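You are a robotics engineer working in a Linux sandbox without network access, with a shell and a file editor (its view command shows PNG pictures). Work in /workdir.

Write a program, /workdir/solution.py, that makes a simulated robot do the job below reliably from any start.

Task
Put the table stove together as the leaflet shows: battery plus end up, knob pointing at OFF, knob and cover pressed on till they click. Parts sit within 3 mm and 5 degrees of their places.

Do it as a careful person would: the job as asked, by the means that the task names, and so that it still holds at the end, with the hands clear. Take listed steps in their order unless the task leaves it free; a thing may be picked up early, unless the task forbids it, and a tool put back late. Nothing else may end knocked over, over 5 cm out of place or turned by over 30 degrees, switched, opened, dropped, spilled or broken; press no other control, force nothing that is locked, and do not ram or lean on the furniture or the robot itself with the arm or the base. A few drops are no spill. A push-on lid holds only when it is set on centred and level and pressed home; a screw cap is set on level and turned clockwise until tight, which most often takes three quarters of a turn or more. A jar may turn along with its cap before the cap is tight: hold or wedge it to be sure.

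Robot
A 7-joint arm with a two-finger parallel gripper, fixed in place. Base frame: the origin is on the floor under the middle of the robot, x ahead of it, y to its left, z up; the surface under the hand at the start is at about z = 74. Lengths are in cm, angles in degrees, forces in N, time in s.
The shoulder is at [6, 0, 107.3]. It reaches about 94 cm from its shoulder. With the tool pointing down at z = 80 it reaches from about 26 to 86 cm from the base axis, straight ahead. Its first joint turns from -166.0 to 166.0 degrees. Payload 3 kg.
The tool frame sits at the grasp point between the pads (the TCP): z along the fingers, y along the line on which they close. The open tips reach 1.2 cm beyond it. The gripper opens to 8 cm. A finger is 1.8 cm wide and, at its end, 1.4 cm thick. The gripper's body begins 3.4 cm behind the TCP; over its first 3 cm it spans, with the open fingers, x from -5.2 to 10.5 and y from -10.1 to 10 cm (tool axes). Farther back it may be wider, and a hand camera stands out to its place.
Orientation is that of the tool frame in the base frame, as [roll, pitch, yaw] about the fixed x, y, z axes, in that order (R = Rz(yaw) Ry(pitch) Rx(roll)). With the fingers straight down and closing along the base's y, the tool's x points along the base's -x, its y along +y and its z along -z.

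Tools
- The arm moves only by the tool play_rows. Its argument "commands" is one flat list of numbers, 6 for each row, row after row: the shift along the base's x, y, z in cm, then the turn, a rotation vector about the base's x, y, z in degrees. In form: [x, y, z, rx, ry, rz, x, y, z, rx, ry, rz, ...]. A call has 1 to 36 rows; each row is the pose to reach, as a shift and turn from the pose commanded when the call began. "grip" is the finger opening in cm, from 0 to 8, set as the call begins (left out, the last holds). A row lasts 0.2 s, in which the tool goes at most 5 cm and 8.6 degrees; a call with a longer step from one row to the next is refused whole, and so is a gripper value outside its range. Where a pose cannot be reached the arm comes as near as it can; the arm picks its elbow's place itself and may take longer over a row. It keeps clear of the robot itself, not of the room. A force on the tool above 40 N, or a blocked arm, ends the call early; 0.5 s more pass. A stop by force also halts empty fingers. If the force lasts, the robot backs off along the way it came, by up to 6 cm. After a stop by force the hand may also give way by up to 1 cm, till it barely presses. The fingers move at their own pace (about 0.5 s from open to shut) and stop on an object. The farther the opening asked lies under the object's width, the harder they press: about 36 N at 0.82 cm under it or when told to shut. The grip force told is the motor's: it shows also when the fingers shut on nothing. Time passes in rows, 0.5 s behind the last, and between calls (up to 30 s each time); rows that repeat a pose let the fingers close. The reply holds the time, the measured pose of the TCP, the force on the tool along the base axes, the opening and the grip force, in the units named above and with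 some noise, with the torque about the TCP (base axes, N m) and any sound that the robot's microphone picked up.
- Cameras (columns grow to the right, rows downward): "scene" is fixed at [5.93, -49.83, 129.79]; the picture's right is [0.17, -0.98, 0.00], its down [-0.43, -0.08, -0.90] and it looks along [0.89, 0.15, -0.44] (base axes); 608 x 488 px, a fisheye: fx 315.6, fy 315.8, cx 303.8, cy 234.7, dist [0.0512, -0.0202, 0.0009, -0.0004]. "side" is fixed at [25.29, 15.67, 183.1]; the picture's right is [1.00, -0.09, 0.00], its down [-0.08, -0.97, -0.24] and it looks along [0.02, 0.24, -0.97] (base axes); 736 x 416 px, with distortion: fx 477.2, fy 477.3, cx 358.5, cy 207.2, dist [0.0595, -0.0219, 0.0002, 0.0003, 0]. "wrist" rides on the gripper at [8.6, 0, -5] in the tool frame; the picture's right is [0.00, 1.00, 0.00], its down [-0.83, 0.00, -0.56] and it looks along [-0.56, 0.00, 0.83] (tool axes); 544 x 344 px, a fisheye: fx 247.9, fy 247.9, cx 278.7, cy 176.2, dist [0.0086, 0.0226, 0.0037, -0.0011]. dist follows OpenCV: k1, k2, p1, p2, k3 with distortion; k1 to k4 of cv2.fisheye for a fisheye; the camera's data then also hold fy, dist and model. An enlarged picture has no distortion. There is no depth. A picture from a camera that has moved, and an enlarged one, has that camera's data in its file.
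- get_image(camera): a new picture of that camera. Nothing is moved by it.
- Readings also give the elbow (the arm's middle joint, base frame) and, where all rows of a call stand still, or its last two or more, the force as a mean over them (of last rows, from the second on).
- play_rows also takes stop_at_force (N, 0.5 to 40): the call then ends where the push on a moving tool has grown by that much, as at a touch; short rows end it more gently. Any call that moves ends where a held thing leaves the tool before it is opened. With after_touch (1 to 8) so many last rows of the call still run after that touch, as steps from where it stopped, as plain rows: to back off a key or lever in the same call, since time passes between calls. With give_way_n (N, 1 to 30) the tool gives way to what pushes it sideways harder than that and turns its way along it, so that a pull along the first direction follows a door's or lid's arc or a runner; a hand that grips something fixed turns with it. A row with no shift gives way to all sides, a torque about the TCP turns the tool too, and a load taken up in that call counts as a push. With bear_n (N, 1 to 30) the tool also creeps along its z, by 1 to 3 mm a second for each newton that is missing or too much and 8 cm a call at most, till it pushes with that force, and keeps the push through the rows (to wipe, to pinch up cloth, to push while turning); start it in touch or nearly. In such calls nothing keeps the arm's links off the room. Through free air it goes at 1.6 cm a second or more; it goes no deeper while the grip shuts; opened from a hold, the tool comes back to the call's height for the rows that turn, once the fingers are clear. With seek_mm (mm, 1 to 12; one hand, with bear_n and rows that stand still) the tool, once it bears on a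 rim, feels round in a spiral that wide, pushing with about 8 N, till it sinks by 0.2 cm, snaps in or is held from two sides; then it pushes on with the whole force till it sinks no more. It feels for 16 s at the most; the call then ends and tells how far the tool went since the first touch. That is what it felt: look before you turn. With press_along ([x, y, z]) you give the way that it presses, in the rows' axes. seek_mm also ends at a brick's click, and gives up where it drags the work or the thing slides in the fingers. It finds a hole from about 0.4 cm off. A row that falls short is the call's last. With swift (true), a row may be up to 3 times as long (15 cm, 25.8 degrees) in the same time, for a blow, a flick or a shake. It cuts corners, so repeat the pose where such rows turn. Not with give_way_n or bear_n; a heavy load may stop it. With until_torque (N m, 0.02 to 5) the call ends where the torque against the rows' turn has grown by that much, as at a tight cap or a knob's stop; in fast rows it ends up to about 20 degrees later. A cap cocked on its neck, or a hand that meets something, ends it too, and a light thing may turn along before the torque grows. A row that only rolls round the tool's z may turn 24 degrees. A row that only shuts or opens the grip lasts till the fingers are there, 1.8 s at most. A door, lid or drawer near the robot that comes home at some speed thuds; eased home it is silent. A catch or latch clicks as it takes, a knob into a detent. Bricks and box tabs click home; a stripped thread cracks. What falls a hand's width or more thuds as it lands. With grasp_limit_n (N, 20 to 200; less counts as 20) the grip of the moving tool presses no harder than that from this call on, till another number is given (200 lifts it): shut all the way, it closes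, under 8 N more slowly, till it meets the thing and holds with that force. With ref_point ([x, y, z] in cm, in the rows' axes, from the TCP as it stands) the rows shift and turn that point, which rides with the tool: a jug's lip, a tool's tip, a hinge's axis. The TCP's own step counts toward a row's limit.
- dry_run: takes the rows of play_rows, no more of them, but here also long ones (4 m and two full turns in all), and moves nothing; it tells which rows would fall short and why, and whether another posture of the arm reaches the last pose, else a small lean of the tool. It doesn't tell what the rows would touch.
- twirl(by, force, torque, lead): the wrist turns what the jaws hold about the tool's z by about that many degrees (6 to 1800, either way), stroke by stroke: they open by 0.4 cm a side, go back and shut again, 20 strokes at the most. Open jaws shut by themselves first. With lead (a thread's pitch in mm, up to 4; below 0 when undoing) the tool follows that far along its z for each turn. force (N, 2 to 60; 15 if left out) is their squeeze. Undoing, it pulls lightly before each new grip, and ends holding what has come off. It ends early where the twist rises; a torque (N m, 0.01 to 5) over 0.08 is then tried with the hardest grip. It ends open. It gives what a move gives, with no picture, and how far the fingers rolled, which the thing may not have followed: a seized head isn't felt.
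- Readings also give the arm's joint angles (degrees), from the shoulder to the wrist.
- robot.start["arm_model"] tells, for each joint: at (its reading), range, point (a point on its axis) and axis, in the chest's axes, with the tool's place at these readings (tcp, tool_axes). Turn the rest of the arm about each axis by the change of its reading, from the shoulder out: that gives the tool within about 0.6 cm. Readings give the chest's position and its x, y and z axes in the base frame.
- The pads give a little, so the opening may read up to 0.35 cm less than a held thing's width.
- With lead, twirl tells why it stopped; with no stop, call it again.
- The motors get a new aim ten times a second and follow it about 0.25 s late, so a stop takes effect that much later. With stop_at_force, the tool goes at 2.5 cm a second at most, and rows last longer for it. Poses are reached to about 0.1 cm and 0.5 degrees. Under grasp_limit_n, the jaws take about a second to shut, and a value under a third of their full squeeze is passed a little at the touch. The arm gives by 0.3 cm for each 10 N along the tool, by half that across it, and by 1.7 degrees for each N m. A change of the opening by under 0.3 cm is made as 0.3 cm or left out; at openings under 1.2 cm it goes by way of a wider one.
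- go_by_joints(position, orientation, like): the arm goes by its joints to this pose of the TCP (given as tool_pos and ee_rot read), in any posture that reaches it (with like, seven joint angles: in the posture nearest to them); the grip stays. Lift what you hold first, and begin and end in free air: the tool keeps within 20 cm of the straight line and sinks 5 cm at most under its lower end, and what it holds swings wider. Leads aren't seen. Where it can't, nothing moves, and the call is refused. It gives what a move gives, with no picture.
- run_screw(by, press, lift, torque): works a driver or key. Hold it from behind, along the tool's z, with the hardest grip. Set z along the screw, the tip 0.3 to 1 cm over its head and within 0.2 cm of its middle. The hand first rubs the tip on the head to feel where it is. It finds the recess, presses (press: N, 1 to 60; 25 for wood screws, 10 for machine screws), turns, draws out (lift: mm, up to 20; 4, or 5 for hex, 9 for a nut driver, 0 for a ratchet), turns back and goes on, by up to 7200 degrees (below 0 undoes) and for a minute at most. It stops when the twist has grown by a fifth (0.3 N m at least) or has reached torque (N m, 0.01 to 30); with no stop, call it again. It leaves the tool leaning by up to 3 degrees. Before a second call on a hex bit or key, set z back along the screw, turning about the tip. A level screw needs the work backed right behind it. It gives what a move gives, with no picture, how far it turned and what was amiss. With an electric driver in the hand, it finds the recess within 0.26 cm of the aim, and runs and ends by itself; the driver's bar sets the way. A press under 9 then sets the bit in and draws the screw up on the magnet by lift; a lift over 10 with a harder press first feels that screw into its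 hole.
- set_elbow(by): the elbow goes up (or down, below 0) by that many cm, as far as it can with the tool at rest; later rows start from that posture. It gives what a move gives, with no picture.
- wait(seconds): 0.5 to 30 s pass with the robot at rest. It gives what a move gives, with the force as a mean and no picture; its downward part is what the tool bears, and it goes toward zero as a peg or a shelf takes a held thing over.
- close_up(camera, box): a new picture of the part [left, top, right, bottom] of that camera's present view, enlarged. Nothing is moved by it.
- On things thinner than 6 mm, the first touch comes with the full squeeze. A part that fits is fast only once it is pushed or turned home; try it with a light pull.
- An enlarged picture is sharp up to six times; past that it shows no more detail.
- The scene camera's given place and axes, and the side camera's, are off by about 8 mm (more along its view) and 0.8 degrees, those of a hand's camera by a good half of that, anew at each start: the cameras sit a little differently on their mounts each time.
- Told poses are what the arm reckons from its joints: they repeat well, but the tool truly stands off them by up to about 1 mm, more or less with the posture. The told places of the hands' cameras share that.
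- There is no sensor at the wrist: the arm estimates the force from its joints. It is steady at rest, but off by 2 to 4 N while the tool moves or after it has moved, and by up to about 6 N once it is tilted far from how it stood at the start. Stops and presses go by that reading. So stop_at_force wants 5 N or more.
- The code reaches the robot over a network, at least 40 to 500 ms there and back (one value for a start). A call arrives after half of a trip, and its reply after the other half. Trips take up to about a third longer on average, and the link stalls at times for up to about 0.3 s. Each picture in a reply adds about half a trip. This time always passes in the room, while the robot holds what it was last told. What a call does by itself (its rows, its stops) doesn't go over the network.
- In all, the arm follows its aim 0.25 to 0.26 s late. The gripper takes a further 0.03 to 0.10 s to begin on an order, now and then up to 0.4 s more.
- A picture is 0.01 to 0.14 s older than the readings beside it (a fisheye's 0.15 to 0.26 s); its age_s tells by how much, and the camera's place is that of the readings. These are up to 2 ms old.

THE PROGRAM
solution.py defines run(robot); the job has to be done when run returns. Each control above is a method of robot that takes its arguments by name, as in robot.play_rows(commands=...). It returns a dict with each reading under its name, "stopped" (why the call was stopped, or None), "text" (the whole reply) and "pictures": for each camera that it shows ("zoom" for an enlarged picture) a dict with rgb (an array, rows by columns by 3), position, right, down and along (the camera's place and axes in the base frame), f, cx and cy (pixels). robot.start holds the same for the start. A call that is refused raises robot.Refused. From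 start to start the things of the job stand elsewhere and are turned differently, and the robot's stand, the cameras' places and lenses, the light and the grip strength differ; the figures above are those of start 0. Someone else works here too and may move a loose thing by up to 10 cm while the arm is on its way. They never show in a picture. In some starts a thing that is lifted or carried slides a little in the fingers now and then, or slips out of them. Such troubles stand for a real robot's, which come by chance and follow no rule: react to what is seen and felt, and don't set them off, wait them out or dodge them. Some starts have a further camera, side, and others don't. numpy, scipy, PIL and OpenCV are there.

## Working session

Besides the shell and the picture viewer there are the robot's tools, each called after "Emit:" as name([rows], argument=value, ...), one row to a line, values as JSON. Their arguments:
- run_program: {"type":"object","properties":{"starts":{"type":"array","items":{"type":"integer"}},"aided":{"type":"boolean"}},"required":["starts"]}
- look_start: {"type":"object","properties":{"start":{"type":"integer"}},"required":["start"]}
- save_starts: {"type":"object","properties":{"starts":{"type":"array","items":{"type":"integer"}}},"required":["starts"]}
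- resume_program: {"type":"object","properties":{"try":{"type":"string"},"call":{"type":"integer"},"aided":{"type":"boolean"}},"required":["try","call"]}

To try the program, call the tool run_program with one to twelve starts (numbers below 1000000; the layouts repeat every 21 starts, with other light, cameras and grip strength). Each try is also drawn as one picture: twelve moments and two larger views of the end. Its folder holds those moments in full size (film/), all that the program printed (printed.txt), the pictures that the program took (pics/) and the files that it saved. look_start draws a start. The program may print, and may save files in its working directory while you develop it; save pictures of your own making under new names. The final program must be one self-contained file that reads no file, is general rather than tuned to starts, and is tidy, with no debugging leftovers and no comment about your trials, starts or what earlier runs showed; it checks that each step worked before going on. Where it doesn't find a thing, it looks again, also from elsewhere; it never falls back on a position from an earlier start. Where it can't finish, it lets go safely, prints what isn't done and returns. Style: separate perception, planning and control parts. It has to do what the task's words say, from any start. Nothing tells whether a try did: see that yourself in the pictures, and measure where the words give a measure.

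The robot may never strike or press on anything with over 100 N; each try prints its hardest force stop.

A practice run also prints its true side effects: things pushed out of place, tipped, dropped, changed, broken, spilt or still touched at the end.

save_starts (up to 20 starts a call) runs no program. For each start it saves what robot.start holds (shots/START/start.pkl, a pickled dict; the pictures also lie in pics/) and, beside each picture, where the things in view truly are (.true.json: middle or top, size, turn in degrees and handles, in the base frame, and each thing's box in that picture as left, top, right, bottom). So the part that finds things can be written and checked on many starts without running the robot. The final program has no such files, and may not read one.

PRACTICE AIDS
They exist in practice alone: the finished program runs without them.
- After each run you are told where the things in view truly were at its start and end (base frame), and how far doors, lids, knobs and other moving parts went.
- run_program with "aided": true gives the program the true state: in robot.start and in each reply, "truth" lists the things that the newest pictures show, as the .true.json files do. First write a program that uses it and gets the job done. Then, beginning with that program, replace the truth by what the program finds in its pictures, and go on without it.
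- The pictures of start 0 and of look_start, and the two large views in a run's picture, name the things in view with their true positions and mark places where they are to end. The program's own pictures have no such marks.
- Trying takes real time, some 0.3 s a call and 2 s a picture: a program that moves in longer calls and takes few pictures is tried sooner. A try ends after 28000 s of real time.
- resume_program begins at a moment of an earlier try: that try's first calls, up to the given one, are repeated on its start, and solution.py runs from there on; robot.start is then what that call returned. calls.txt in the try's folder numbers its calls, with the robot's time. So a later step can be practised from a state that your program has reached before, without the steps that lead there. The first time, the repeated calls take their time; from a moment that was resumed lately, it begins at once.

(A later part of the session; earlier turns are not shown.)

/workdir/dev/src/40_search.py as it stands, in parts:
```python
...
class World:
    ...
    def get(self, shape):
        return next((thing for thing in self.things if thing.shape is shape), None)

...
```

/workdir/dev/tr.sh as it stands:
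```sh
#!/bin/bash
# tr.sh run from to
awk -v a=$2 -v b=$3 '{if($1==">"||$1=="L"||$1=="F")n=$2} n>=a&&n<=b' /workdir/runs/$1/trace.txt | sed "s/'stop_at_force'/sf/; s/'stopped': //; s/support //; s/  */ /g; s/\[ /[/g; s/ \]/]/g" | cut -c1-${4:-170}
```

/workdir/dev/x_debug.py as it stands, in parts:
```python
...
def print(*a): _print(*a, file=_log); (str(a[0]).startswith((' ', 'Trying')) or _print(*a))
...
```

Emit:
run_program(starts=[52,59,51,58,63,64], aided=true)

```text
start 52: the program ran to its end; ended at 1169 s after 541 calls; force stops 0; side effects: none; picture: runs/040_start52/film.png
truly, at the start (base frame, cm): table stove middle [38.0, 38.0, 77.5], turned -45.0 degrees; igniter middle [40.1, 14.5, 76.2], turned 56.0 degrees; flame probe middle [47.4, 19.1, 76.4], turned -148.0 degrees; burner head middle [11.9, 43.7, 76.3], turned 78.0 degrees; flame ring middle [18.0, 50.9, 74.7], turned 109.0 degrees; centre cap middle [58.6, 23.7, 76.2], turned 22.0 degrees; drip pan middle [20.1, 71.1, 75.0], turned 129.0 degrees; support fin middle [61.9, 29.6, 78.7], turned 42.0 degrees; support fin middle [65.3, 25.9, 78.7], turned 42.0 degrees; support fin middle [68.6, 22.2, 78.7], turned 42.0 degrees; support fin middle [72.0, 18.5, 78.7], turned 42.0 degrees; battery middle [25.8, 58.5, 77.1], turned 117.0 degrees; battery cover middle [61.0, 7.8, 75.4], turned 46.0 degrees; stove knob middle [34.9, 16.9, 75.4], turned 102.0 degrees
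truly, at the end (base frame, cm): table stove middle [38.0, 38.0, 77.5], turned -45.0 degrees; igniter middle [35.8, 43.2, 81.6], turned 146.0 degrees; flame probe middle [38.3, 40.7, 81.8], turned 92.0 degrees; burner head middle [34.6, 39.6, 81.7], turned 3.0 degrees; flame ring middle [34.6, 39.6, 83.4], turned 20.0 degrees; centre cap middle [34.7, 39.6, 84.0], turned 82.0 degrees; drip pan middle [34.7, 39.7, 80.0], turned 72.0 degrees; support fin middle [42.1, 39.6, 82.7], turned 0.0 degrees; support fin middle [34.7, 47.1, 82.7], turned 90.0 degrees; support fin middle [27.2, 39.6, 82.7], turned -180.0 degrees; support fin middle [34.6, 32.1, 82.7], turned -90.0 degrees; battery middle [49.2, 33.3, 78.3], turned 121.0 degrees; battery cover middle [49.1, 33.3, 80.5], turned 106.0 degrees; stove knob middle [40.9, 25.1, 80.6], turned -45.0 degrees
The stove is put together.
VERDICT ok
real 1313s cpu 112s

start 59: the program ran to its end; ended at 1647 s after 776 calls; force stops 1, the hardest at 57 N; side effects: none; picture: runs/040_start59/film.png
truly, at the start (base frame, cm): table stove middle [38.0, 38.0, 77.5], turned -45.0 degrees; igniter middle [56.7, 10.5, 76.2], turned 59.0 degrees; flame probe middle [68.6, 29.1, 76.4], turned 85.0 degrees; burner head middle [9.7, 47.5, 76.3], turned 108.0 degrees; flame ring middle [1.8, 69.2, 74.7], turned -33.0 degrees; centre cap middle [48.4, 17.1, 75.2], turned -137.0 degrees; drip pan middle [22.5, 57.1, 75.0], turned 137.0 degrees; support fin middle [58.1, 27.7, 78.7], turned 45.0 degrees; support fin middle [61.7, 24.2, 78.7], turned 45.0 degrees; support fin middle [65.2, 20.6, 78.7], turned 45.0 degrees; support fin middle [68.7, 17.1, 78.7], turned 45.0 degrees; battery middle [35.4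, 66.7, 77.1], turned 42.0 degrees; battery cover middle [57.1, 1.5, 75.4], turned -85.0 degrees; stove knob middle [41.8, 15.1, 75.4], turned -142.0 degrees
truly, at the end (base frame, cm): table stove middle [38.1, 38.0, 77.5], turned -45.0 degrees; igniter middle [35.6, 43.1, 81.7], turned 108.0 degrees; flame probe middle [38.3, 40.6, 81.8], turned 38.0 degrees; burner head middle [34.6, 39.5, 81.7], turned 47.0 degrees; flame ring middle [34.6, 39.5, 83.4], turned -78.0 degrees; centre cap middle [34.7, 39.5, 84.0], turned -153.0 degrees; drip pan middle [34.6, 39.5, 80.0], turned 77.0 degrees; support fin middle [42.2, 39.5, 82.7], turned 0.0 degrees; support fin middle [34.7, 47.1, 82.7], turned 90.0 degrees; support fin middle [27.4, 39.5, 82.6], turned 180.0 degrees; support fin middle [34.7, 32.1, 82.7], turned -90.0 degrees; battery middle [49.2, 33.2, 78.3], turned 54.0 degrees; battery cover middle [15.1, 61.0, 75.4], turned -26.0 degrees; stove knob middle [41.8, 15.1, 75.4], turned -142.0 degrees
Not finished: the battery cover could not be fitted. Not fitted: battery cover, knob.
VERDICT ['igniter 0.23 5', 'support fin 0.29 6', 'battery cover 44.29 180', 'knob 11.24 6']
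real 1969s cpu 192s

start 51: the program ran to its end; ended at 1203 s after 652 calls; force stops 0; side effects: none; picture: runs/040_start51/film.png
truly, at the start (base frame, cm): table stove middle [30.0, 42.7, 77.5], turned -44.0 degrees; igniter middle [45.4, 24.0, 76.2], turned -27.0 degrees; flame probe middle [55.2, 33.2, 77.4], turned -46.0 degrees; burner head middle [21.1, 66.4, 76.3], turned 66.0 degrees; flame ring middle [2.3, 53.6, 74.7], turned 85.0 degrees; centre cap middle [51.4, 8.2, 75.2], turned -118.0 degrees; drip pan middle [14.1, 78.4, 75.0], turned 38.0 degrees; support fin middle [53.2, 35.4, 78.7], turned 47.0 degrees; support fin middle [56.9, 32.0, 78.7], turned 47.0 degrees; support fin middle [60.6, 28.6, 78.7], turned 47.0 degrees; support fin middle [64.2, 25.2, 78.7], turned 47.0 degrees; battery middle [-2.2, 64.5, 77.1], turned 88.0 degrees; battery cover middle [49.0, 15.2, 75.4], turned 39.0 degrees; stove knob middle [39.8, 18.1, 75.4], turned 151.0 degrees; leaflet middle [53.7, 66.4, 87.3], turned -50.0 degrees; parts stand middle [56.9, 28.3, 75.2], turned -43.0 degrees
truly, at the end (base frame, cm): table stove middle [30.0, 42.7, 77.5], turned -44.0 degrees; igniter middle [27.7, 47.8, 81.6], turned 8.0 degrees; flame probe middle [30.2, 45.4, 81.8], turned 151.0 degrees; burner head middle [26.6, 44.2, 81.7], turned 37.0 degrees; flame ring middle [26.6, 44.2, 83.4], turned 61.0 degrees; centre cap middle [26.6, 44.1, 84.0], turned -102.0 degrees; drip pan middle [26.7, 44.2, 80.0], turned -18.0 degrees; support fin middle [34.1, 44.3, 82.7], turned 1.0 degrees; support fin middle [26.5, 51.8, 82.7], turned 91.0 degrees; support fin middle [19.1, 44.1, 82.7], turned -179.0 degrees; support fin middle [26.7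, 36.8, 82.7], turned -89.0 degrees; battery middle [41.2, 38.2, 78.3], turned 57.0 degrees; battery cover middle [41.2, 38.2, 80.5], turned 84.0 degrees; stove knob middle [33.1, 29.8, 80.6], turned -44.0 degrees
The stove is put together.
VERDICT ok
real 1393s cpu 130s

start 58: the program ran to its end; ended at 783 s after 314 calls; force stops 0; side effects: none; picture: runs/040_start58/film.png
truly, at the start (base frame, cm): table stove middle [42.9, 36.5, 77.5], turned -39.0 degrees; igniter middle [86.4, 37.8, 76.2], turned -18.0 degrees; flame probe middle [64.8, 39.3, 76.4], turned 17.0 degrees; burner head middle [22.3, 46.1, 76.3], turned -45.0 degrees; flame ring middle [16.3, 52.0, 74.7], turned 85.0 degrees; centre cap middle [58.4, 10.4, 75.2], turned -132.0 degrees; drip pan middle [29.6, 62.6, 75.0], turned -47.0 degrees; support fin middle [65.0, 27.8, 78.7], turned 44.0 degrees; support fin middle [68.4, 24.2, 78.7], turned 44.0 degrees; support fin middle [71.9, 20.6, 78.7], turned 44.0 degrees; support fin middle [75.4, 17.0, 78.7], turned 44.0 degrees; battery middle [11.6, 62.1, 77.1], turned -165.0 degrees; battery cover middle [70.7, 1.0, 75.4], turned -71.0 degrees; stove knob middle [52.2, 13.1, 75.4], turned -14.0 degrees
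truly, at the end (base frame, cm): table stove middle [42.9, 36.5, 77.5], turned -39.0 degrees; igniter middle [86.4, 37.8, 76.2], turned -18.0 degrees; flame probe middle [64.8, 39.3, 76.4], turned 17.0 degrees; burner head middle [22.3, 46.1, 76.3], turned -45.0 degrees; flame ring middle [16.3, 52.0, 74.7], turned 85.0 degrees; centre cap middle [58.4, 10.4, 75.2], turned -132.0 degrees; drip pan middle [29.6, 62.6, 75.0], turned -47.0 degrees; support fin middle [65.0, 27.8, 78.7], turned 44.0 degrees; support fin middle [68.4, 24.2, 78.7], turned 44.0 degrees; support fin middle [71.9, 20.6, 78.7], turned 44.0 degrees; support fin middle [75.4, 17.0, 78.7], turned 44.0 degrees; battery middle [11.6, 62.1, 77.1], turned -165.0 degrees; battery cover middle [70.7, 1.0, 75.4], turned -71.0 degrees; stove knob middle [52.2, 13.1, 75.4], turned -14.0 degrees
Not finished: the igniter could not be fitted. Not fitted: igniter, flame probe, burner head, drip pan, flame ring, centre cap, support fin, support fin, support fin, support fin, battery, battery cover, knob.
VERDICT ['igniter 46.79 0', 'flame probe 22.64 0', 'burner head 19.77 0', 'drip pan 27.22 0', 'flame ring 28.51 0', 'centre cap 34.40 0', 'support fin 21.45 38', 'support fin 31.89 38', 'support fin 34.57 38', 'support fin 25.28 38', 'battery 51.84 0', 'battery cover 36.21 0', 'knob 13.03 25']
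real 905s cpu 299s

start 63: the program ran to its end; ended at 1027 s after 525 calls; force stops 0; side effects: none; picture: runs/040_start63/film.png
truly, at the start (base frame, cm): table stove middle [31.5, 39.6, 77.5], turned -52.0 degrees; igniter middle [40.1, 20.7, 76.2], turned 52.0 degrees; flame probe middle [63.6, 33.1, 76.4], turned -123.0 degrees; burner head middle [5.0, 50.9, 76.3], turned 6.0 degrees; flame ring middle [4.3, 68.2, 74.7], turned 175.0 degrees; centre cap middle [51.3, 7.6, 75.2], turned -39.0 degrees; drip pan middle [18.7, 63.3, 75.0], turned -43.0 degrees; support fin middle [54.7, 29.9, 78.7], turned 45.0 degrees; support fin middle [58.3, 26.3, 78.7], turned 45.0 degrees; support fin middle [61.8, 22.8, 78.7], turned 45.0 degrees; support fin middle [65.4, 19.3, 78.7], turned 45.0 degrees; battery middle [15.5, 83.0, 77.1], turned -170.0 degrees; battery cover middle [45.3, 18.4, 75.4], turned 140.0 degrees; stove knob middle [40.2, 13.5, 75.4], turned -111.0 degrees
truly, at the end (base frame, cm): table stove middle [31.5, 39.6, 77.5], turned -52.0 degrees; igniter middle [29.8, 45.0, 81.6], turned 164.0 degrees; flame probe middle [31.9, 42.2, 81.8], turned -176.0 degrees; burner head middle [28.2, 41.6, 81.7], turned -46.0 degrees; flame ring middle [28.2, 41.6, 83.4], turned 138.0 degrees; centre cap middle [28.3, 41.6, 84.0], turned 14.0 degrees; drip pan middle [28.3, 41.7, 80.0], turned -110.0 degrees; support fin middle [35.8, 40.6, 82.7], turned -7.0 degrees; support fin middle [29.2, 49.1, 82.7], turned 82.0 degrees; support fin middle [20.9, 42.5, 82.7], turned 173.0 degrees; support fin middle [27.3, 34.2, 82.7], turned -97.0 degrees; battery middle [41.9, 33.4, 78.3], turned 167.0 degrees; battery cover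 middle [41.9, 33.5, 80.5], turned 133.0 degrees; stove knob middle [32.7, 26.4, 80.6], turned -52.0 degrees
The stove is put together.
VERDICT ok
real 1212s cpu 97s

start 64: the program ran to its end; ended at 1079 s after 573 calls; force stops 0; side effects: none; picture: runs/040_start64/film.png
truly, at the start (base frame, cm): table stove middle [48.5, 54.1, 77.5], turned -46.0 degrees; igniter middle [70.2, 49.9, 76.2], turned 173.0 degrees; flame probe middle [73.6, 17.7, 76.4], turned 160.0 degrees; burner head middle [40.2, 37.6, 76.3], turned 137.0 degrees; flame ring middle [16.0, 85.2, 74.7], turned -103.0 degrees; centre cap middle [51.1, 28.5, 75.2], turned 14.0 degrees; drip pan middle [25.4, 73.8, 75.0], turned -126.0 degrees; support fin middle [68.3, 41.5, 78.7], turned 44.0 degrees; support fin middle [71.8, 37.9, 78.7], turned 44.0 degrees; support fin middle [75.2, 34.3, 78.7], turned 44.0 degrees; support fin middle [78.7, 30.7, 78.7], turned 44.0 degrees; battery middle [8.1, 65.5, 77.1], turned -64.0 degrees; battery cover middle [64.7, 13.3, 75.4], turned 84.0 degrees; stove knob middle [54.1, 23.3, 75.4], turned -61.0 degrees
truly, at the end (base frame, cm): table stove middle [48.5, 54.1, 77.5], turned -46.0 degrees; igniter middle [46.3, 59.2, 81.6], turned 97.0 degrees; flame probe middle [48.7, 56.7, 81.8], turned 128.0 degrees; burner head middle [45.2, 55.7, 81.7], turned 136.0 degrees; flame ring middle [45.2, 55.7, 83.4], turned 75.0 degrees; centre cap middle [45.2, 55.8, 84.0], turned 27.0 degrees; drip pan middle [45.1, 55.7, 80.0], turned -172.0 degrees; support fin middle [52.6, 55.5, 82.7], turned -1.0 degrees; support fin middle [45.2, 63.2, 82.7], turned 89.0 degrees; support fin middle [37.6, 55.8, 82.7], turned 179.0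 degrees; support fin middle [45.0, 48.2, 82.7], turned -91.0 degrees; battery middle [59.6, 49.2, 78.3], turned -79.0 degrees; battery cover middle [59.5, 49.2, 80.5], turned 144.0 degrees; stove knob middle [51.2, 41.1, 80.6], turned -46.0 degrees
The stove is put together.
VERDICT ok
real 1294s cpu 103s
```

```bash
cd /workdir/dev; ./sm.sh 040
```

```text
== 040_start51: F46 0.50 0°; F53 0.72 0°; 109 probe SLIP; F118 0.45 0°; F126 0.79 0°; G124 probe w1.2 p-20; G163 head w5.4 p-0; 454 fin no seat; G488 battery w3.3 p-0; 498 battery gone; F510 0.81 0°; F516 0.82 0°; G514 battery w3.3 p-0; G567 cover w5.0 p-0; 
 VERDICT ok;
== 040_start52: F52 0.38 0°; F64 0.63 0°; 
 VERDICT ok;
== 040_start58: 30 no room for fingers at igniter; F42 0.50 0°; F50 0.53 0°; F58 0.53 0°; 56 no room for fingers at igniter; F65 0.56 0°; F71 0.53 0°; F77 0.52 0°; 75 no room for fingers at igniter; F88 0.53 0°; F94 0.54 0°; F100 0.55 0°; 98 no room for fingers at igniter; F109 0.52 0°; F115 0.55 0°; F125 0.55 0°; 121 no room for fingers at igniter; F132 0.52 0°; F140 0.53 0°; F146 0.54 0°; 144 no room for fingers at igniter; F155 0.50 0°; F161 0.55 0°; F169 0.55 0°; 165 no room for fingers at igniter; F176 0.52 0°; F182 0.54 0°; F190 0.54 0°; 186 no room for fingers at igniter; F197 0.56 0°; F203 0.54 0°; F209 0.54 0°; 207 no room for fingers at igniter; F218 0.55 0°; F226 0.54 0°; F232 0.55 0°; 230 no room for fingers at igniter; F239 0.51 0°; F245 0.54 0°; F253 0.54 0°; 251 no room for fingers at igniter; F260 0.57 0°; F266 0.51 0°; F272 0.52 0°; 270 no room for fingers at igniter; F279 0.52 0°; F287 0.55 0°; F293 0.56 0°; 291 no room for fingers at igniter; F302 0.55 0°; F308 0.57 0°; 306 no room for fingers at igniter; 
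 Not finished: the igniter could not be fitted. Not fitted: igniter, flame probe, burner head, drip pan, flame ring, centre cap, support fin, support f; 
 VERDICT ['igniter 46.79 0', 'flame probe 22.64 0', 'burner head 19.77 0', 'drip pan 27.22 0', 'flame ring 28.51 0', 'centre cap 34.40 0', 'support fin;
== 040_start59: F48 0.41 0°; F54 0.58 1°; F560 0.17 88° !(24.0,10°); F569 0.14 82° !(22.5,10°); F578 0.17 90° !(21.1,10°); F585 0.17 89° !(20.0,10°); F593 0.60 176°; F600 0.53 1° !(0.4,180°); F609 0.51 0° !(0.4,180°); 629 arm stuck (force on th; *; *; *; *; *; *; *; *; *; *; *; *; 
 Not finished: the battery cover could not be fitted. Not fitted: battery cover, knob.; 
 VERDICT ['igniter 0.23 5', 'support fin 0.29 6', 'battery cover 44.29 180', 'knob 11.24 6'];
== 040_start63: 
 VERDICT ok;
== 040_start64: 
 VERDICT ok;
```

View /workdir/runs/040_start59/film.png

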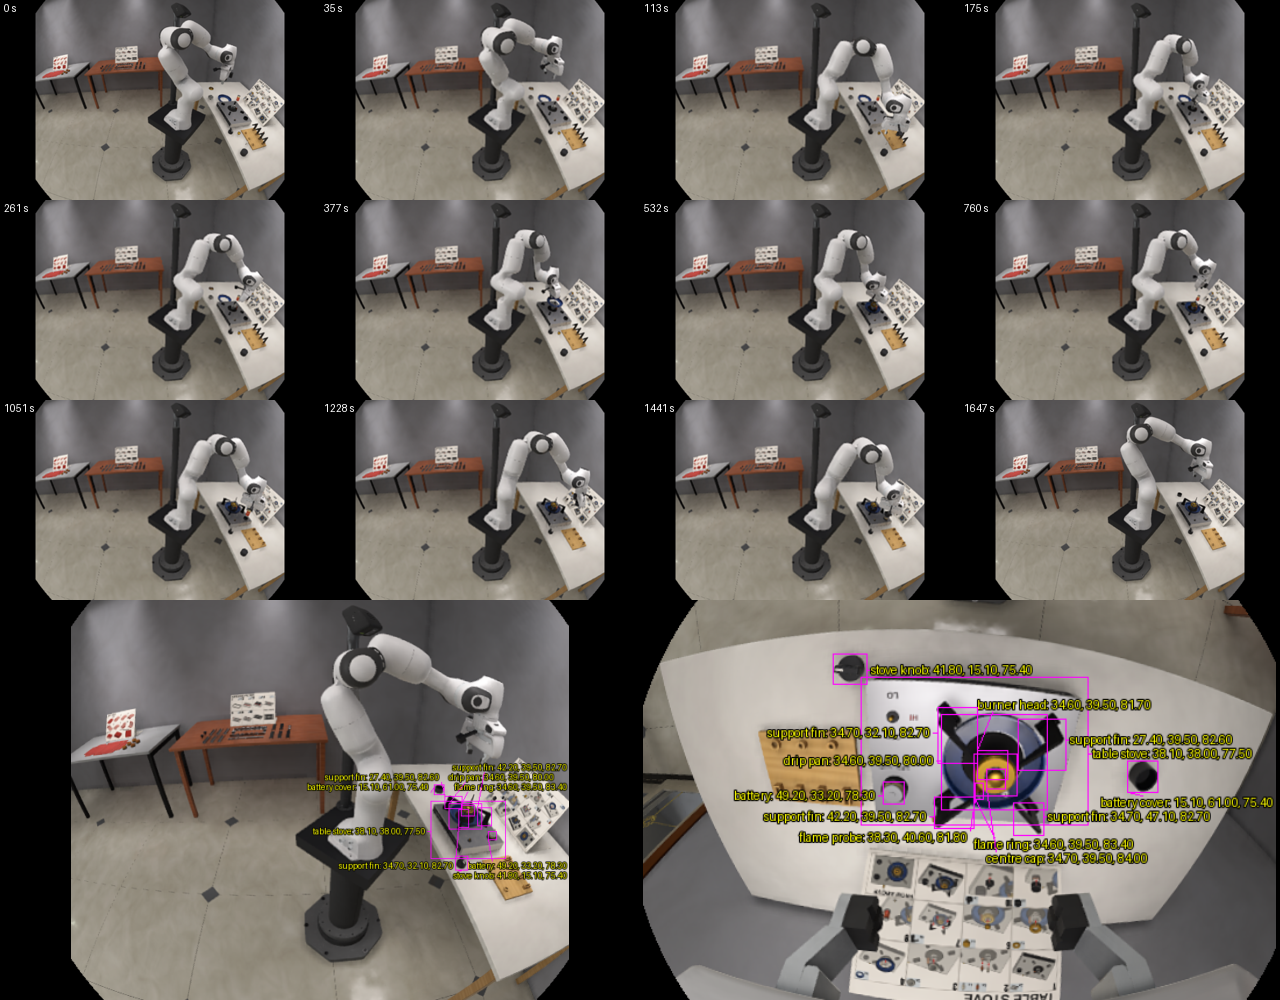

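```bash
cd /workdir/dev; ./tr.sh 040_start59 495 640 210 | head -90
```

```text
 L 495 look_in_hand battery 0.70 [0.04 0.02 -0.] [-0.1 0.3 0.] err [0.11 -0.1 0.1] yaw 57.0 tilt 1 0.3
 L 495 look_in_hand battery 0.69 [0.07 0.02 -0.02] [-0.2 0.3 0.] err [0.1 -0.13 0.12] yaw 57.0 tilt 1 0.4
 > 496 t=1060 n=9 {sf: 8} [49.33 33.41 86.62] F [-0.6 0.8 -1.1] w 3.19 39.7 
 L 499 fit_base stove 0.61 [0.03 0.02 0.] [0. 0. 0.1] err [0.21 0.03 0.05] yaw -45.0 tilt 0 0.5
 L 503 look_in_hand battery 0.71 [-0.02 -0. -0.] [0. -0.2 -0.] err [0.15 -0.09 0.13] yaw 57.0 tilt 0 0.6
 L 503 look_in_hand battery 0.71 [-0.02 -0. -0.] [0. -0.2 -0.] err [0.15 -0.09 0.13] yaw 57.0 tilt 0 0.6
 > 504 t=1069 n=5 {sf: 8} [49.26 33.34 86.67] F [-0.3 0.4 -1.5] w 3.19 40.1 
 > 505 t=1073 n=16 {sf: 7} [49.24 33.37 82.56] F [0.7 0.4 -0.6] w 3.19 40.2 
 > 506 t=1074 n=2 [49.23 33.37 82.56] F [0.6 0.5 -0.6] w 3.19 39.9 
 > 507 t=1076 n=4 {'grip': 4.19} [49.23 33.37 82.56] F [0.7 0.6 0.5] w 4.19 0.0 
 > 508 t=1079 n=11 [49.26 33.34 90.59] F [-1.4 -0.5 -1.3] w 4.19 0.0 
 L 511 fit_base stove 0.62 [-0.05 -0.04 -0.01] [0. -0. 0.] err [0.25 0.07 0.05] yaw -45.0 tilt 0 0.5
 L 511 look_on_seat battery 0.77 [-0. -0. 0.] [-0.2 0.1 -0.] err [0.15 -0.02 0.11] yaw 56.0 tilt 0 0.3
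 G battery cover cost 0.0 w 5.0 open 6.8 roll -13 pitch -0 (0.2s)
 > 512 t=1087 n=19 [56.99 1.75 84.16] F [-0.4 0.5 -1.3] w 4.19 0.1 
 > 513 t=1089 n=4 {'grip': 6.8} [56.99 1.75 84.16] F [-0.5 0.4 -1.1] w 6.79 0.1 
 L 517 look_at battery cover 0.53 [-0.06 -0.32 -0.] [0. 0. 0.] err [0.1 -0.11 0.06] yaw -85.0 tilt 0 0.0
 > 518 t=1098 n=20 {sf: 8} [57.21 1.45 76.12] F [-1.2 0.4 0.4] w 6.79 0.2 
 L 520 look_at battery cover 0.32 [-0.34 -0.1 -0.01] [-0. -0. -0.] err [0.45 -0.11 0.07] yaw -85.0 tilt 0 0.0
 > 521 t=1102 n=4 {sf: 8} [57.49 1.44 76.15] F [-0.9 0.4 0.2] w 6.79 0.1 
 > 522 t=1104 n=4 {'grip': 0} [57.49 1.44 76.15] F [-0.7 0.4 0.2] w 4.86 39.9 
 > 523 t=1106 n=7 [57.52 1.43 77.95] F [-1.2 0.6 -1.3] w 4.86 39.9 
 L 525 look_in_hand battery cover 0.23 [-0.01 -0. -0.01] [0. -0.3 -0.] err [0.47 -0.06 -0.02] yaw -85.0 tilt 0 0.3
 L 525 look_in_hand battery cover 0.72 [0.43 -0.02 -0.19] [0.4 -0. 0.] err [0.05 -0.18 0.16] yaw -85.0 tilt 0 0.4
 > 526 t=1124 n=20 {sf: 10} [49.28 33.67 84.88] F [0. -0.6 -0.2] w 4.86 39.8 
 L 529 fit_base stove 0.58 [0.05 0.05 0.01] [0. -0. 0.] err [0.2 0.02 0.04] yaw -45.0 tilt 0 0.5
 L 531 look_in_hand battery cover 0.59 [0. 0.01 -0.] [-0. 0. 0.1] err [0.08 -0.11 0.09] yaw -11.0 tilt 0 0.7
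 L 531 look_in_hand battery cover 0.59 [0. 0.01 -0.] [-0. 0. 0.] err [0.08 -0.11 0.09] yaw -11.0 tilt 0 0.7
 > 532 t=1132 n=8 {sf: 8} [49.24 33.59 82.91] F [-0.2 -0.4 0.1] w 4.86 40.5 
 L 535 fit_base stove 0.53 [0.03 0.02 0.02] [0. 0. -0.1] err [0.19 -0. 0.02] yaw -45.0 tilt 0 0.5
 L 537 look_in_hand battery cover 0.61 [0. 0. -0.] [-0. 0. 0.] err [0.14 -0.1 0.12] yaw -11.0 tilt 0 0.7
 L 537 look_in_hand battery cover 0.60 [0. 0. -0.] [-0. 0. 0.] err [0.14 -0.1 0.12] yaw -11.0 tilt 0 0.7
 > 538 t=1139 n=5 {sf: 8} [49.24 33.59 82.91] F [-0.2 -0.5 -0.1] w 4.86 39.8 
 > 539 t=1143 n=20 {sf: 7} [49.27 33.61 81.22] F [-1.2 -0.7 1.] w 4.86 39.7 {'row 16: FORCE; LINE'}
 > 540 t=1147 n=22 {sf: 26} [49.25 33.58 81.09] F [-1. -0.3 1.] w 4.86 39.5 {'row 16: FORCE; LINE', 'heard': 'snap'}
 > 541 t=1149 n=2 [49.25 33.58 81.09] F [-1.3 -0.1 0.4] w 4.86 39.7 
 > 542 t=1151 n=4 {'grip': 5.86} [49.05 33.59 81.07] F [-2.9 -1.1 0.] w 5.4 0.1 {'row 1: the force on the tool passed its limit at 57 N (the readings are from after the stop); the commanded pose is now the meas
 > 543 t=1154 n=11 [49.07 33.57 89.04] F [-0.4 0.5 -1.3] w 5.43 0.2 {'heard': 'pop'}
 L 546 fit_base stove 0.49 [-0.01 -0.06 0.03] [-0. -0. 0.1] err [0.14 0. -0.01] yaw -45.0 tilt 0 0.5
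 L 546 look_on_seat battery cover 0.15 [0. 0. 0.2] [-1.7 3.3 0.] err [0.15 -0.04 -8.18] yaw -11.0 tilt 1 3.4
 > 547 t=1159 n=5 [49.07 33.57 89.03] F [-0.4 0.6 -1.] w 5.43 0.0 
 > 548 t=1161 n=4 {'grip': 8} [49.04 33.58 89.15] F [-0.3 0. -1.7] w 7.99 0.0 
 > 549 t=1164 n=13 [50.01 33.63 90.21] F [-0.8 -0.7 -1.] w 7.99 0.1 
 > 552 t=1171 n=18 [48.95 34. 90.21] F [-1.4 -0.1 -0.7] w 7.99 0.1 
 L 554 fit_base stove 0.45 [0.1 -0.03 -0.] [0.1 0. -0.2] err [0.09 -0.08 0.01] yaw -45.0 tilt 0 0.5
 L 554 on_seats battery cover 0.19 [0.03 -0.03 0.04] [0.6 0.8 0.1] err [-1.4 -1.41 -11.08] yaw 16.0 tilt 10 5.4
 > 555 t=1179 n=19 [46.79 30.15 96.51] F [-0.2 1.5 -0.7] w 7.99 0.0 
 > 558 t=1186 n=19 [51.68 29.02 96.47] F [-1.4 -0.1 -0.5] w 7.99 0.1 
 L 560 fit_base stove 0.65 [-0.13 0.07 0.01] [0. -0. -0.] err [0.15 0.06 -0.02] yaw -45.0 tilt 0 0.5
 L 560 fit_base parts stand 0.57 [-0.18 0.02 -0.05] [-0. -0. 0.1] err [0.24 -0.04 0.05] yaw -45.0 tilt 0 0.0
 L 560 check_knocks fin 0.67 [0.03 0. -0.14] [-0.6 -0.9 1.] err [0.15 0.12 0.07] yaw 0.0 tilt 0 1.6
 L 560 check_knocks fin 0.60 [0. 0. 0.] [-0.2 0.1 0.] err [0.13 0.04 -0.03] yaw -90.0 tilt 0 1.0
 L 560 on_seats battery cover 0.56 [0. -0.03 0.06] [0.6 0.6 0.1] err [-3.91 3.7 -17.42] yaw 16.0 tilt 10 4.1
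 F 560 battery cover 13s 0.17 [60. 42.1 76.8] 88; 0.16 [60.1 42.1 76.5] 90; 0.15 [58.8 41. 76.5] 90; 0.15 [63. 29.6 77.5] 90; {'name': 'battery cover', 'centre': [53.2, 29.4, 96.0], 'size': [5.0, 5.0, 2.9], 'ya
 > 561 t=1208 n=22 [49.35 33.65 96.49] F [-0.5 0.4 0.1] w 7.99 0.1 
 > 562 t=1211 n=14 [48.14 36.09 96.51] F [-0.8 -0.5 -0.7] w 7.99 0.1 
 > 565 t=1219 n=22 [50.72 35. 96.45] F [-0.5 -0.5 -0.4] w 7.99 0.0 
 > 566 t=1224 n=22 [53.41 33.83 96.49] F [-0.1 -1.6 -0.1] w 7.99 0.1 
 > 567 t=1226 n=5 [53.71 33.74 96.46] F [0.6 -0.1 -1.1] w 7.99 0.0 
 L 569 fit_base stove 0.50 [0.04 -0.18 -0.03] [-0. -0. -0.] err [-0.02 0.01 0.01] yaw -45.0 tilt 0 0.6
 L 569 fit_base parts stand 0.47 [0.12 -0.12 0.02] [-0. 0. 0.2] err [0.08 0.01 0.05] yaw -45.0 tilt 0 0.0
 L 569 check_knocks fin 0.50 [-0.06 -0. 0.33] [1.1 0.7 -0.6] err [0.05 0.04 -0.19] yaw 0.0 tilt 0 1.2
 L 569 on_seats battery cover 0.36 [-0.01 0. 0.02] [-0.2 -0.1 -0.] err [-4.28 -2.12 -17.23] yaw 96.0 tilt 10 3.2
 F 569 battery cover 11s 0.14 [56.3 22.4 77.7] 82; 0.12 [41.9 22.7 81.5] 90; 0.12 [42. 22.7 81.6] 89; 0.12 [42. 22.7 81.6] 89; {'name': 'battery cover', 'centre': [53.6, 35.4, 95.9], 'size': [5.0, 5.0, 2.9], 'y
 > 570 t=1245 n=22 [55.05 9.61 94.23] F [0.4 0.5 -0.2] w 7.99 0.1 
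 > 571 t=1248 n=9 [55.5 2.75 94.22] F [-0.1 0.5 -0.4] w 7.99 0.1 
 > 574 t=1255 n=19 [59. -0.89 94.25] F [-0.8 1.1 -1.4] w 7.99 0.1 
 L 578 fit_base parts stand 0.49 [-0.03 -0.17 0.01] [0. 0. -0.1] err [0.12 -0.16 0.04] yaw -45.0 tilt 0 0.0
 L 578 on_seats battery cover 0.00 [0. 0. 0.] [0. 0. 0.] err [-11.34 34.63 -13.14] yaw -18.0 tilt 10 0.6
 F 578 battery cover 5s 0.17 [70.9 5. 76.5] 90; 0.17 [70.8 5. 76.5] 89; 0.17 [71. 4.9 76.5] 91; 0.16 [71. 4.9 76.5] 92; {'name': 'battery cover', 'centre': [60.5, -1.4, 93.7], 'size': [5.0, 5.0, 2.9], 'yaw': -1
 > 579 t=1269 n=19 [45.45 19.54 95.55] F [-0.7 0.4 -0.8] w 7.99 0.1 
 > 582 t=1276 n=22 [52.31 19.17 95.47] F [-0.9 -0.3 -0.6] w 7.99 0.1 
 > 583 t=1278 n=3 [52.3 19.19 95.48] F [-1.1 -0.3 -0.4] w 7.99 0.1 
 L 585 fit_base stove 0.61 [-0.24 -0.06 0.01] [-0.1 0. 0.2] err [0.21 0.05 -0.04] yaw -45.0 tilt 0 0.5
 L 585 fit_base parts stand 0.53 [-0.15 0.28 -0.08] [-0. -0. -0.] err [0.14 0.16 0.09] yaw -45.0 tilt 0 0.0
 L 585 on_seats battery cover 0.40 [0.01 -0.04 0.] [1. -0. 0.3] err [-4.17 12.69 -16.2] yaw 45.0 tilt 10 8.6
 F 585 battery cover 8s 0.17 [39.9 26.1 81.4] 89; 0.15 [60.9 16.1 77.5] 90; 0.15 [42.4 24.8 81.5] 90; 0.13 [49.3 32.8 78.7] 4; {'name': 'battery cover', 'centre': [53.5, 20.3, 94.9], 'size': [5.0, 5.0, 2.9], 'y
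 > 586 t=1294 n=22 [57.46 31.75 95.1] F [-0.5 -0.4 -0.6] w 7.99 0.1 {'heard': 'thud'}
 > 587 t=1297 n=10 [59.34 35.92 95.01] F [0.2 -0.8 1.2] w 7.99 0.0 
 > 590 t=1305 n=22 [64.83 34.14 95.12] F [-0.5 -0.6 -0.3] w 7.99 0.0 
 > 591 t=1308 n=10 [66.69 33.5 95.03] F [-0.1 0.2 -1.3] w 7.99 0.1 
 L 593 fit_base parts stand 0.57 [0.03 -0.1 0.08] [0. -0. -0.1] err [0.08 0.07 0.02] yaw -45.0 tilt 0 0.0
 L 593 on_seats battery cover 0.43 [0.04 -0.03 0.1] [-0.2 -0.1 0.] err [-11.63 12.64 1.99] yaw -116.0 tilt 180 6.8
 F 593 battery cover 2s 0.60 [61.2 20.5 76.7] 176; 0.59 [61.2 20.5 76.7] 176; 0.58 [61.2 20.5 76.6] 176; 0.58 [61.2 20.4 76.6] 176; {'name': 'battery cover', 'centre': [61.1, 20.4, 76.4], 'size': [5.0, 5.0, 2.9
 > 594 t=1318 n=22 [62.57 22. 86.09] F [-0.7 0.3 -0.1] w 7.99 0.0 
 > 595 t=1320 n=5 [62.1 20.86 86.04] F [-0.2 0.6 -0.9] w 7.99 0.0 
 > 598 t=1326 n=18 [61.16 21.39 86.04] F [0.6 -0.3 -0.8] w 7.99 0.1 
 L 600 fit_base parts stand 0.51 [0.02 -0.18 -0.06] [-0. -0. 0.3] err [0.14 -0.1 0.08] yaw -45.0 tilt 0 0.0
 F 600 battery cover 6s 0.53 [61.2 20.3 76.8] 1; 0.53 [61.2 20.3 76.8] 1; 0.53 [61.2 20.3 76.8] 1; 0.46 [61.2 20.3 76.5] 180; {'name': 'battery cover', 'centre': [61.1, 20.4, 76.4], 'size': [5.0, 5.0, 2.9], 'ya
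 > 601 t=1340 n=22 [61.21 20.06 86.03] F [-1.5 0.1 -0.6] w 7.99 0.0 
```

```bash
cd /workdir/runs/040_start59/ov; ls | awk -F_ '$1>=535 && $1<=640' | tr '\n' ' '; python - <<'E'
import cv2,numpy as np
F=['537_0','546_1','554_0','593_0','600_0','600_1']
I=[cv2.resize(cv2.imread(f+'.jpg'),(440,440)) for f in F]
cv2.imwrite('/workdir/tmp/m.jpg',np.vstack([np.hstack(I[:3]),np.hstack(I[3:])]))
E
cd /workdir/dev; ./tr.sh 040_start59 609 650 200 | head -30; grep -l "passed its limit" /workdir/runs/*/trace.txt | wc -l; grep -h "grip.*passed its limit" /workdir/runs/*/trace.txt | cut -c1-200 | head
```

```text
535_0.jpg 535_1.jpg 537_0.jpg 546_0.jpg 546_1.jpg 554_0.jpg 554_1.jpg 560_0.jpg 560_1.jpg 569_0.jpg 569_1.jpg 578_0.jpg 578_1.jpg 585_0.jpg 585_1.jpg 593_0.jpg 593_1.jpg 600_0.jpg 600_1.jpg 609_0.jpg 609_1.jpg 609_2.jpg 609_3.jpg 615_0.jpg 618_0.jpg 622_0.jpg 626_0.jpg 626_1.jpg 628_0.jpg 632_0.jpg 636_0.jpg 636_1.jpg 638_0.jpg  L 609 fit_base parts stand 0.50 [-0.05 -0.06 -0.08] [-0.1 -0. 0.5] err [0.09 -0.17 0.15] yaw -45.0 tilt 0 0.1
 F 609 battery cover 11s 0.51 [61.2 20.3 76.8] 0; 0.51 [61.2 20.3 76.8] 0; 0.51 [61.2 20.3 76.8] 0; 0.51 [61.2 20.3 76.8] 0; {'name': 'battery cover', 'centre': [61.1, 20.4, 76.4], 'size': [5.0, 5.0, 
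 G battery cover cost 0.0 w 5.0 open 6.8 roll -24 pitch 0 (0.2s)
 > 610 t=1368 n=12 [61.1 20.38 85.55] F [-1.1 -0.9 -0.3] w 7.99 0.1 
 > 611 t=1370 n=4 {'grip': 6.8} [61.1 20.38 85.55] F [-1. -0.6 -0.4] w 6.8 0.1 
 L 615 look_at battery cover 0.58 [0.07 -0.01 0.02] [0. 0. 0.] err [0.06 -0.11 0.41] yaw -116.0 tilt 180 0.4
 > 616 t=1379 n=20 {sf: 8} [61.18 20.32 77.51] F [-0.5 -0.7 -0.3] w 6.8 0.1 
 L 618 look_at battery cover 0.43 [0.04 0.04 0.02] [0. -0. -0.] err [-0. -0.11 0.39] yaw -116.0 tilt 180 0.4
 > 619 t=1383 n=4 {'grip': 0} [61.18 20.32 77.51] F [-0.4 -0.8 -0.1] w 4.91 40.5 
 > 620 t=1385 n=7 [61.15 20.37 79.27] F [-0.2 -0.4 -1.2] w 4.91 40.2 
 L 622 look_in_hand battery cover 0.46 [-0.02 -0. 0.] [0.2 -0.1 0.] err [0. -0.08 0.35] yaw -116.0 tilt 180 0.5
 L 622 look_in_hand battery cover 0.54 [-0.09 0. 0.14] [0.2 0.9 0.] err [0.07 -0. 0.22] yaw -116.0 tilt 180 0.8
 > 623 t=1397 n=12 {sf: 10} [49.39 33.28 85.09] F [0.4 -0.8 -1.7] w 4.91 39.9 
 L 626 fit_base stove 0.59 [0.11 0.1 -0.02] [0. 0. 0.] err [0.11 -0.06 -0.02] yaw -45.0 tilt 0 0.5
 L 628 look_in_hand battery cover 0.44 [-0.01 0. 0.] [-0. -0. 0.] err [0.08 -0.08 0.27] yaw -70.0 tilt 179 0.3
 L 628 look_in_hand battery cover 0.49 [-0.05 -0. 0.12] [0.1 1.1 0.] err [0.08 -0.01 0.15] yaw -70.0 tilt 179 0.9
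 > 629 t=1404 n=8 {sf: 8} [49.31 33.22 83.81] F [-1. -0.2 -0.4] w 4.91 40.4 {'row 6: FORCE; LINE'}
Trying again: the arm did not get through (stopped in row 6: the force on the tool changed by as much as was asked; the commanded pose now lies on the row's line, as far along as the tool got).
 > 630 t=1407 n=7 [49.3 33.24 87.84] F [-0.8 0.9 -0.5] w 4.91 40.3 
 L 632 look_in_hand battery cover 0.50 [-0. 0. 0.] [0. 0.1 0.] err [-0.01 -0.13 0.3] yaw -70.0 tilt 179 0.3
 L 632 look_in_hand battery cover 0.54 [-0.05 0. 0.12] [0. 1.2 0.] err [-0.01 -0.05 0.19] yaw -70.0 tilt 179 0.8
 > 633 t=1412 n=6 {sf: 10} [49.32 33.19 85.08] F [-0.3 0.3 -1.3] w 4.91 40.3 
 L 636 fit_base stove 0.57 [0. 0.02 0.] [0. -0. -0.] err [0.09 -0.07 -0.02] yaw -45.0 tilt 0 0.6
 L 638 look_in_hand battery cover 0.45 [-0. -0. 0.] [0. 0. -0.] err [0.02 -0.17 0.25] yaw -70.0 tilt 180 0.8
 L 638 look_in_hand battery cover 0.49 [-0.04 -0.01 0.11] [0.1 1.1 0.] err [0.02 -0.1 0.14] yaw -70.0 tilt 180 1.2
 > 639 t=1419 n=8 {sf: 8} [49.25 33.15 83.8] F [-0.1 0.8 0.3] w 4.91 39.7 {'row 6: FORCE; LINE'}
Trying again: the arm did not get through (stopped in row 6: the force on the tool changed by as much as was asked; the commanded pose now lies on the row's line, as far along as the tool got).
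 > 640 t=1421 n=7 [49.27 33.13 87.8] F [-0.9 -1.2 -1.6] w 4.91 39.9 
 L 642 look_in_hand battery cover 0.50 [-0. 0. -0.] [-0.1 0. 0.] err [0.07 -0.12 0.27] yaw -70.0 tilt 180 0.7
 L 642 look_in_hand battery cover 0.55 [-0.06 0. 0.11] [-0.1 1. 0.] err [0.07 -0.04 0.16] yaw -70.0 tilt 180 1.1
2
 > 542 t=1151 n=4 {'grip': 5.86} [49.05 33.59 81.07] F [-2.9 -1.1  0. ] w 5.4 0.1 {'stopped': 'row 1: the force on the tool passed its limit at 57 N (the readings are from after the stop); the command
```

View /workdir/tmp/m.jpg

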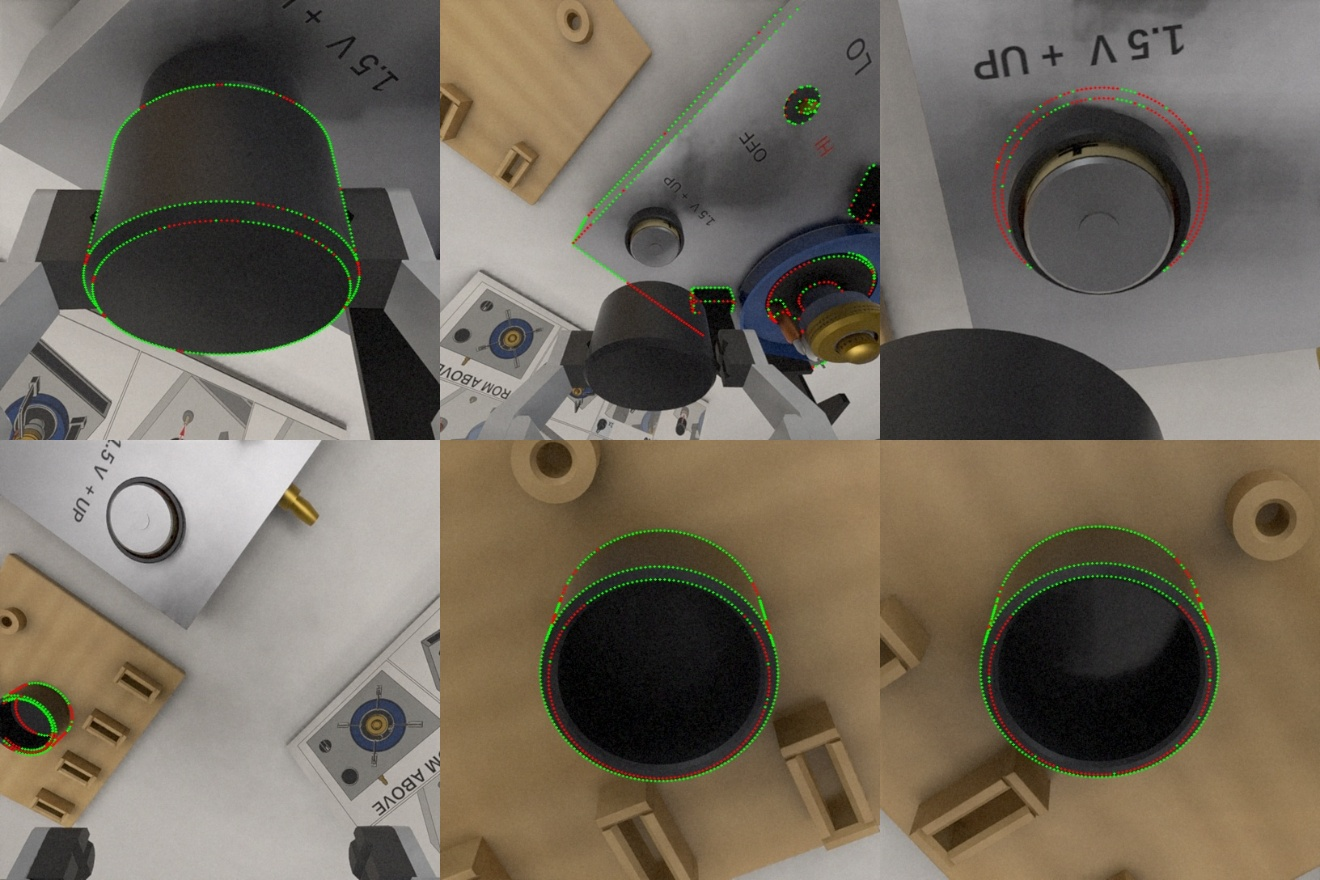

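```bash
cd /workdir; sed -n 538,545p runs/040_start59/calls.txt | cut -c1-160; cat > solution.py <<'E'
import numpy as np, cv2
def run(robot):
    def p(tag, rows=None, **k):
        r = robot.play_rows(commands=rows or [0]*24, **k)
        t = [(x['centre'], x['tilt']) for x in r.get('truth') or [] if x['name'] == 'battery cover']
        print(tag, r['tool_pos'], r['force'], r['gripper_width'], r['grip_force'], (r['stopped'] or '')[:80], r.get('heard'), t)
    def pic(n):
        r = robot.close_up(camera='wrist', box=[200, 190, 354, 344]); cv2.imwrite(n + '.jpg', np.array(r['pictures']['zoom']['rgb'])[..., ::-1])
        print([(x['centre'], x['tilt']) for x in r.get('truth') or [] if x['name'] == 'battery cover'])
    pic('a')
    p('open', grip=5.86); pic('b')
    p('shut', grip=0)
    p('open', grip=5.86); pic('c')
    p('open', grip=6.5)
    p('up', [0,0,1,0,0,0, 0,0,2,0,0,0, 0,0,3,0,0,0, 0,0,4,0,0,0]); pic('d')
E
```

```text
538 1139.0 s play_rows
539 1143.1 s play_rows
540 1147.3 s play_rows
541 1148.6 s play_rows
542 1150.7 s play_rows
543 1153.8 s play_rows
544 1154.2 s close_up
545 1154.7 s close_up
```

Emit:
resume_program(try="040_start59", call=541, aided=true)

```text
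start 59: the program ran to its end; ended at 1164 s after 9 calls; force stops 2, the hardest at 57 N; side effects: cell cover is still touched; picture: runs/041_start59/film.png
truly, at the start (base frame, cm): table stove middle [38.0, 38.0, 77.5], turned -45.0 degrees; igniter middle [56.7, 10.5, 76.2], turned 59.0 degrees; flame probe middle [68.6, 29.1, 76.4], turned 85.0 degrees; burner head middle [9.7, 47.5, 76.3], turned 108.0 degrees; flame ring middle [1.8, 69.2, 74.7], turned -33.0 degrees; centre cap middle [48.4, 17.1, 75.2], turned -137.0 degrees; drip pan middle [22.5, 57.1, 75.0], turned 137.0 degrees; support fin middle [58.1, 27.7, 78.7], turned 45.0 degrees; support fin middle [61.7, 24.2, 78.7], turned 45.0 degrees; support fin middle [65.2, 20.6, 78.7], turned 45.0 degrees; support fin middle [68.7, 17.1, 78.7], turned 45.0 degrees; battery middle [35.4, 66.7, 77.1], turned 42.0 degrees; battery cover middle [57.1, 1.5, 75.4], turned -85.0 degrees; stove knob middle [41.8, 15.1, 75.4], turned -142.0 degrees
truly, at the end (base frame, cm): table stove middle [38.2, 37.9, 77.5], turned -45.0 degrees; igniter middle [35.8, 43.1, 81.7], turned 108.0 degrees; flame probe middle [38.4, 40.6, 81.8], turned 39.0 degrees; burner head middle [34.7, 39.5, 81.7], turned 47.0 degrees; flame ring middle [34.6, 39.5, 83.4], turned -78.0 degrees; centre cap middle [34.8, 39.5, 84.0], turned -153.0 degrees; drip pan middle [34.7, 39.5, 80.0], turned 77.0 degrees; support fin middle [42.2, 39.5, 82.7], turned 0.0 degrees; support fin middle [34.8, 47.0, 82.7], turned 90.0 degrees; support fin middle [27.5, 39.5, 82.6], turned -180.0 degrees; support fin middle [34.7, 32.0, 82.7], turned -89.0 degrees; battery middle [49.3, 33.2, 78.3], turned 56.0 degrees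; battery cover middle [49.7, 33.3, 84.5], turned -11.0 degrees; stove knob middle [41.8, 15.1, 75.4], turned -142.0 degrees; parts stand middle [61.6, 20.6, 75.2], turned -45.0 degrees; leaflet middle [60.7, 62.5, 87.3], turned -48.0 degrees
[([49.1, 33.3, 80.5], 0)]
open [49.12, 33.59, 81.08] [-0.9, -1.0, -1.3] 5.24 0.0 stopped in row 4: the force on the tool passed its limit at 48 N (the readings a None [([49.2, 33.3, 80.5], 0)]
[([49.2, 33.3, 80.5], 0)]
shut [49.25, 33.54, 81.1] [3.5, -0.6, -0.6] 4.87 40.4  None [([49.1, 33.3, 80.5], 0)]
open [49.04, 33.51, 81.08] [-0.6, -0.3, -4.6] 5.31 1.2 stopped in row 1: the force on the tool passed its limit at 57 N (the readings a None [([49.2, 33.2, 80.5], 0)]
[([49.2, 33.2, 80.5], 0)]
open [48.64, 33.55, 81.08] [-10.9, -0.5, 2.6] 6.34 0.0  None [([49.3, 33.3, 80.5], 0)]
up [48.99, 33.56, 85.04] [0.9, 0.6, -1.3] 6.48 0.0  pop [([49.7, 33.3, 84.5], 1)]
[([49.7, 33.3, 84.5], 1)]
```

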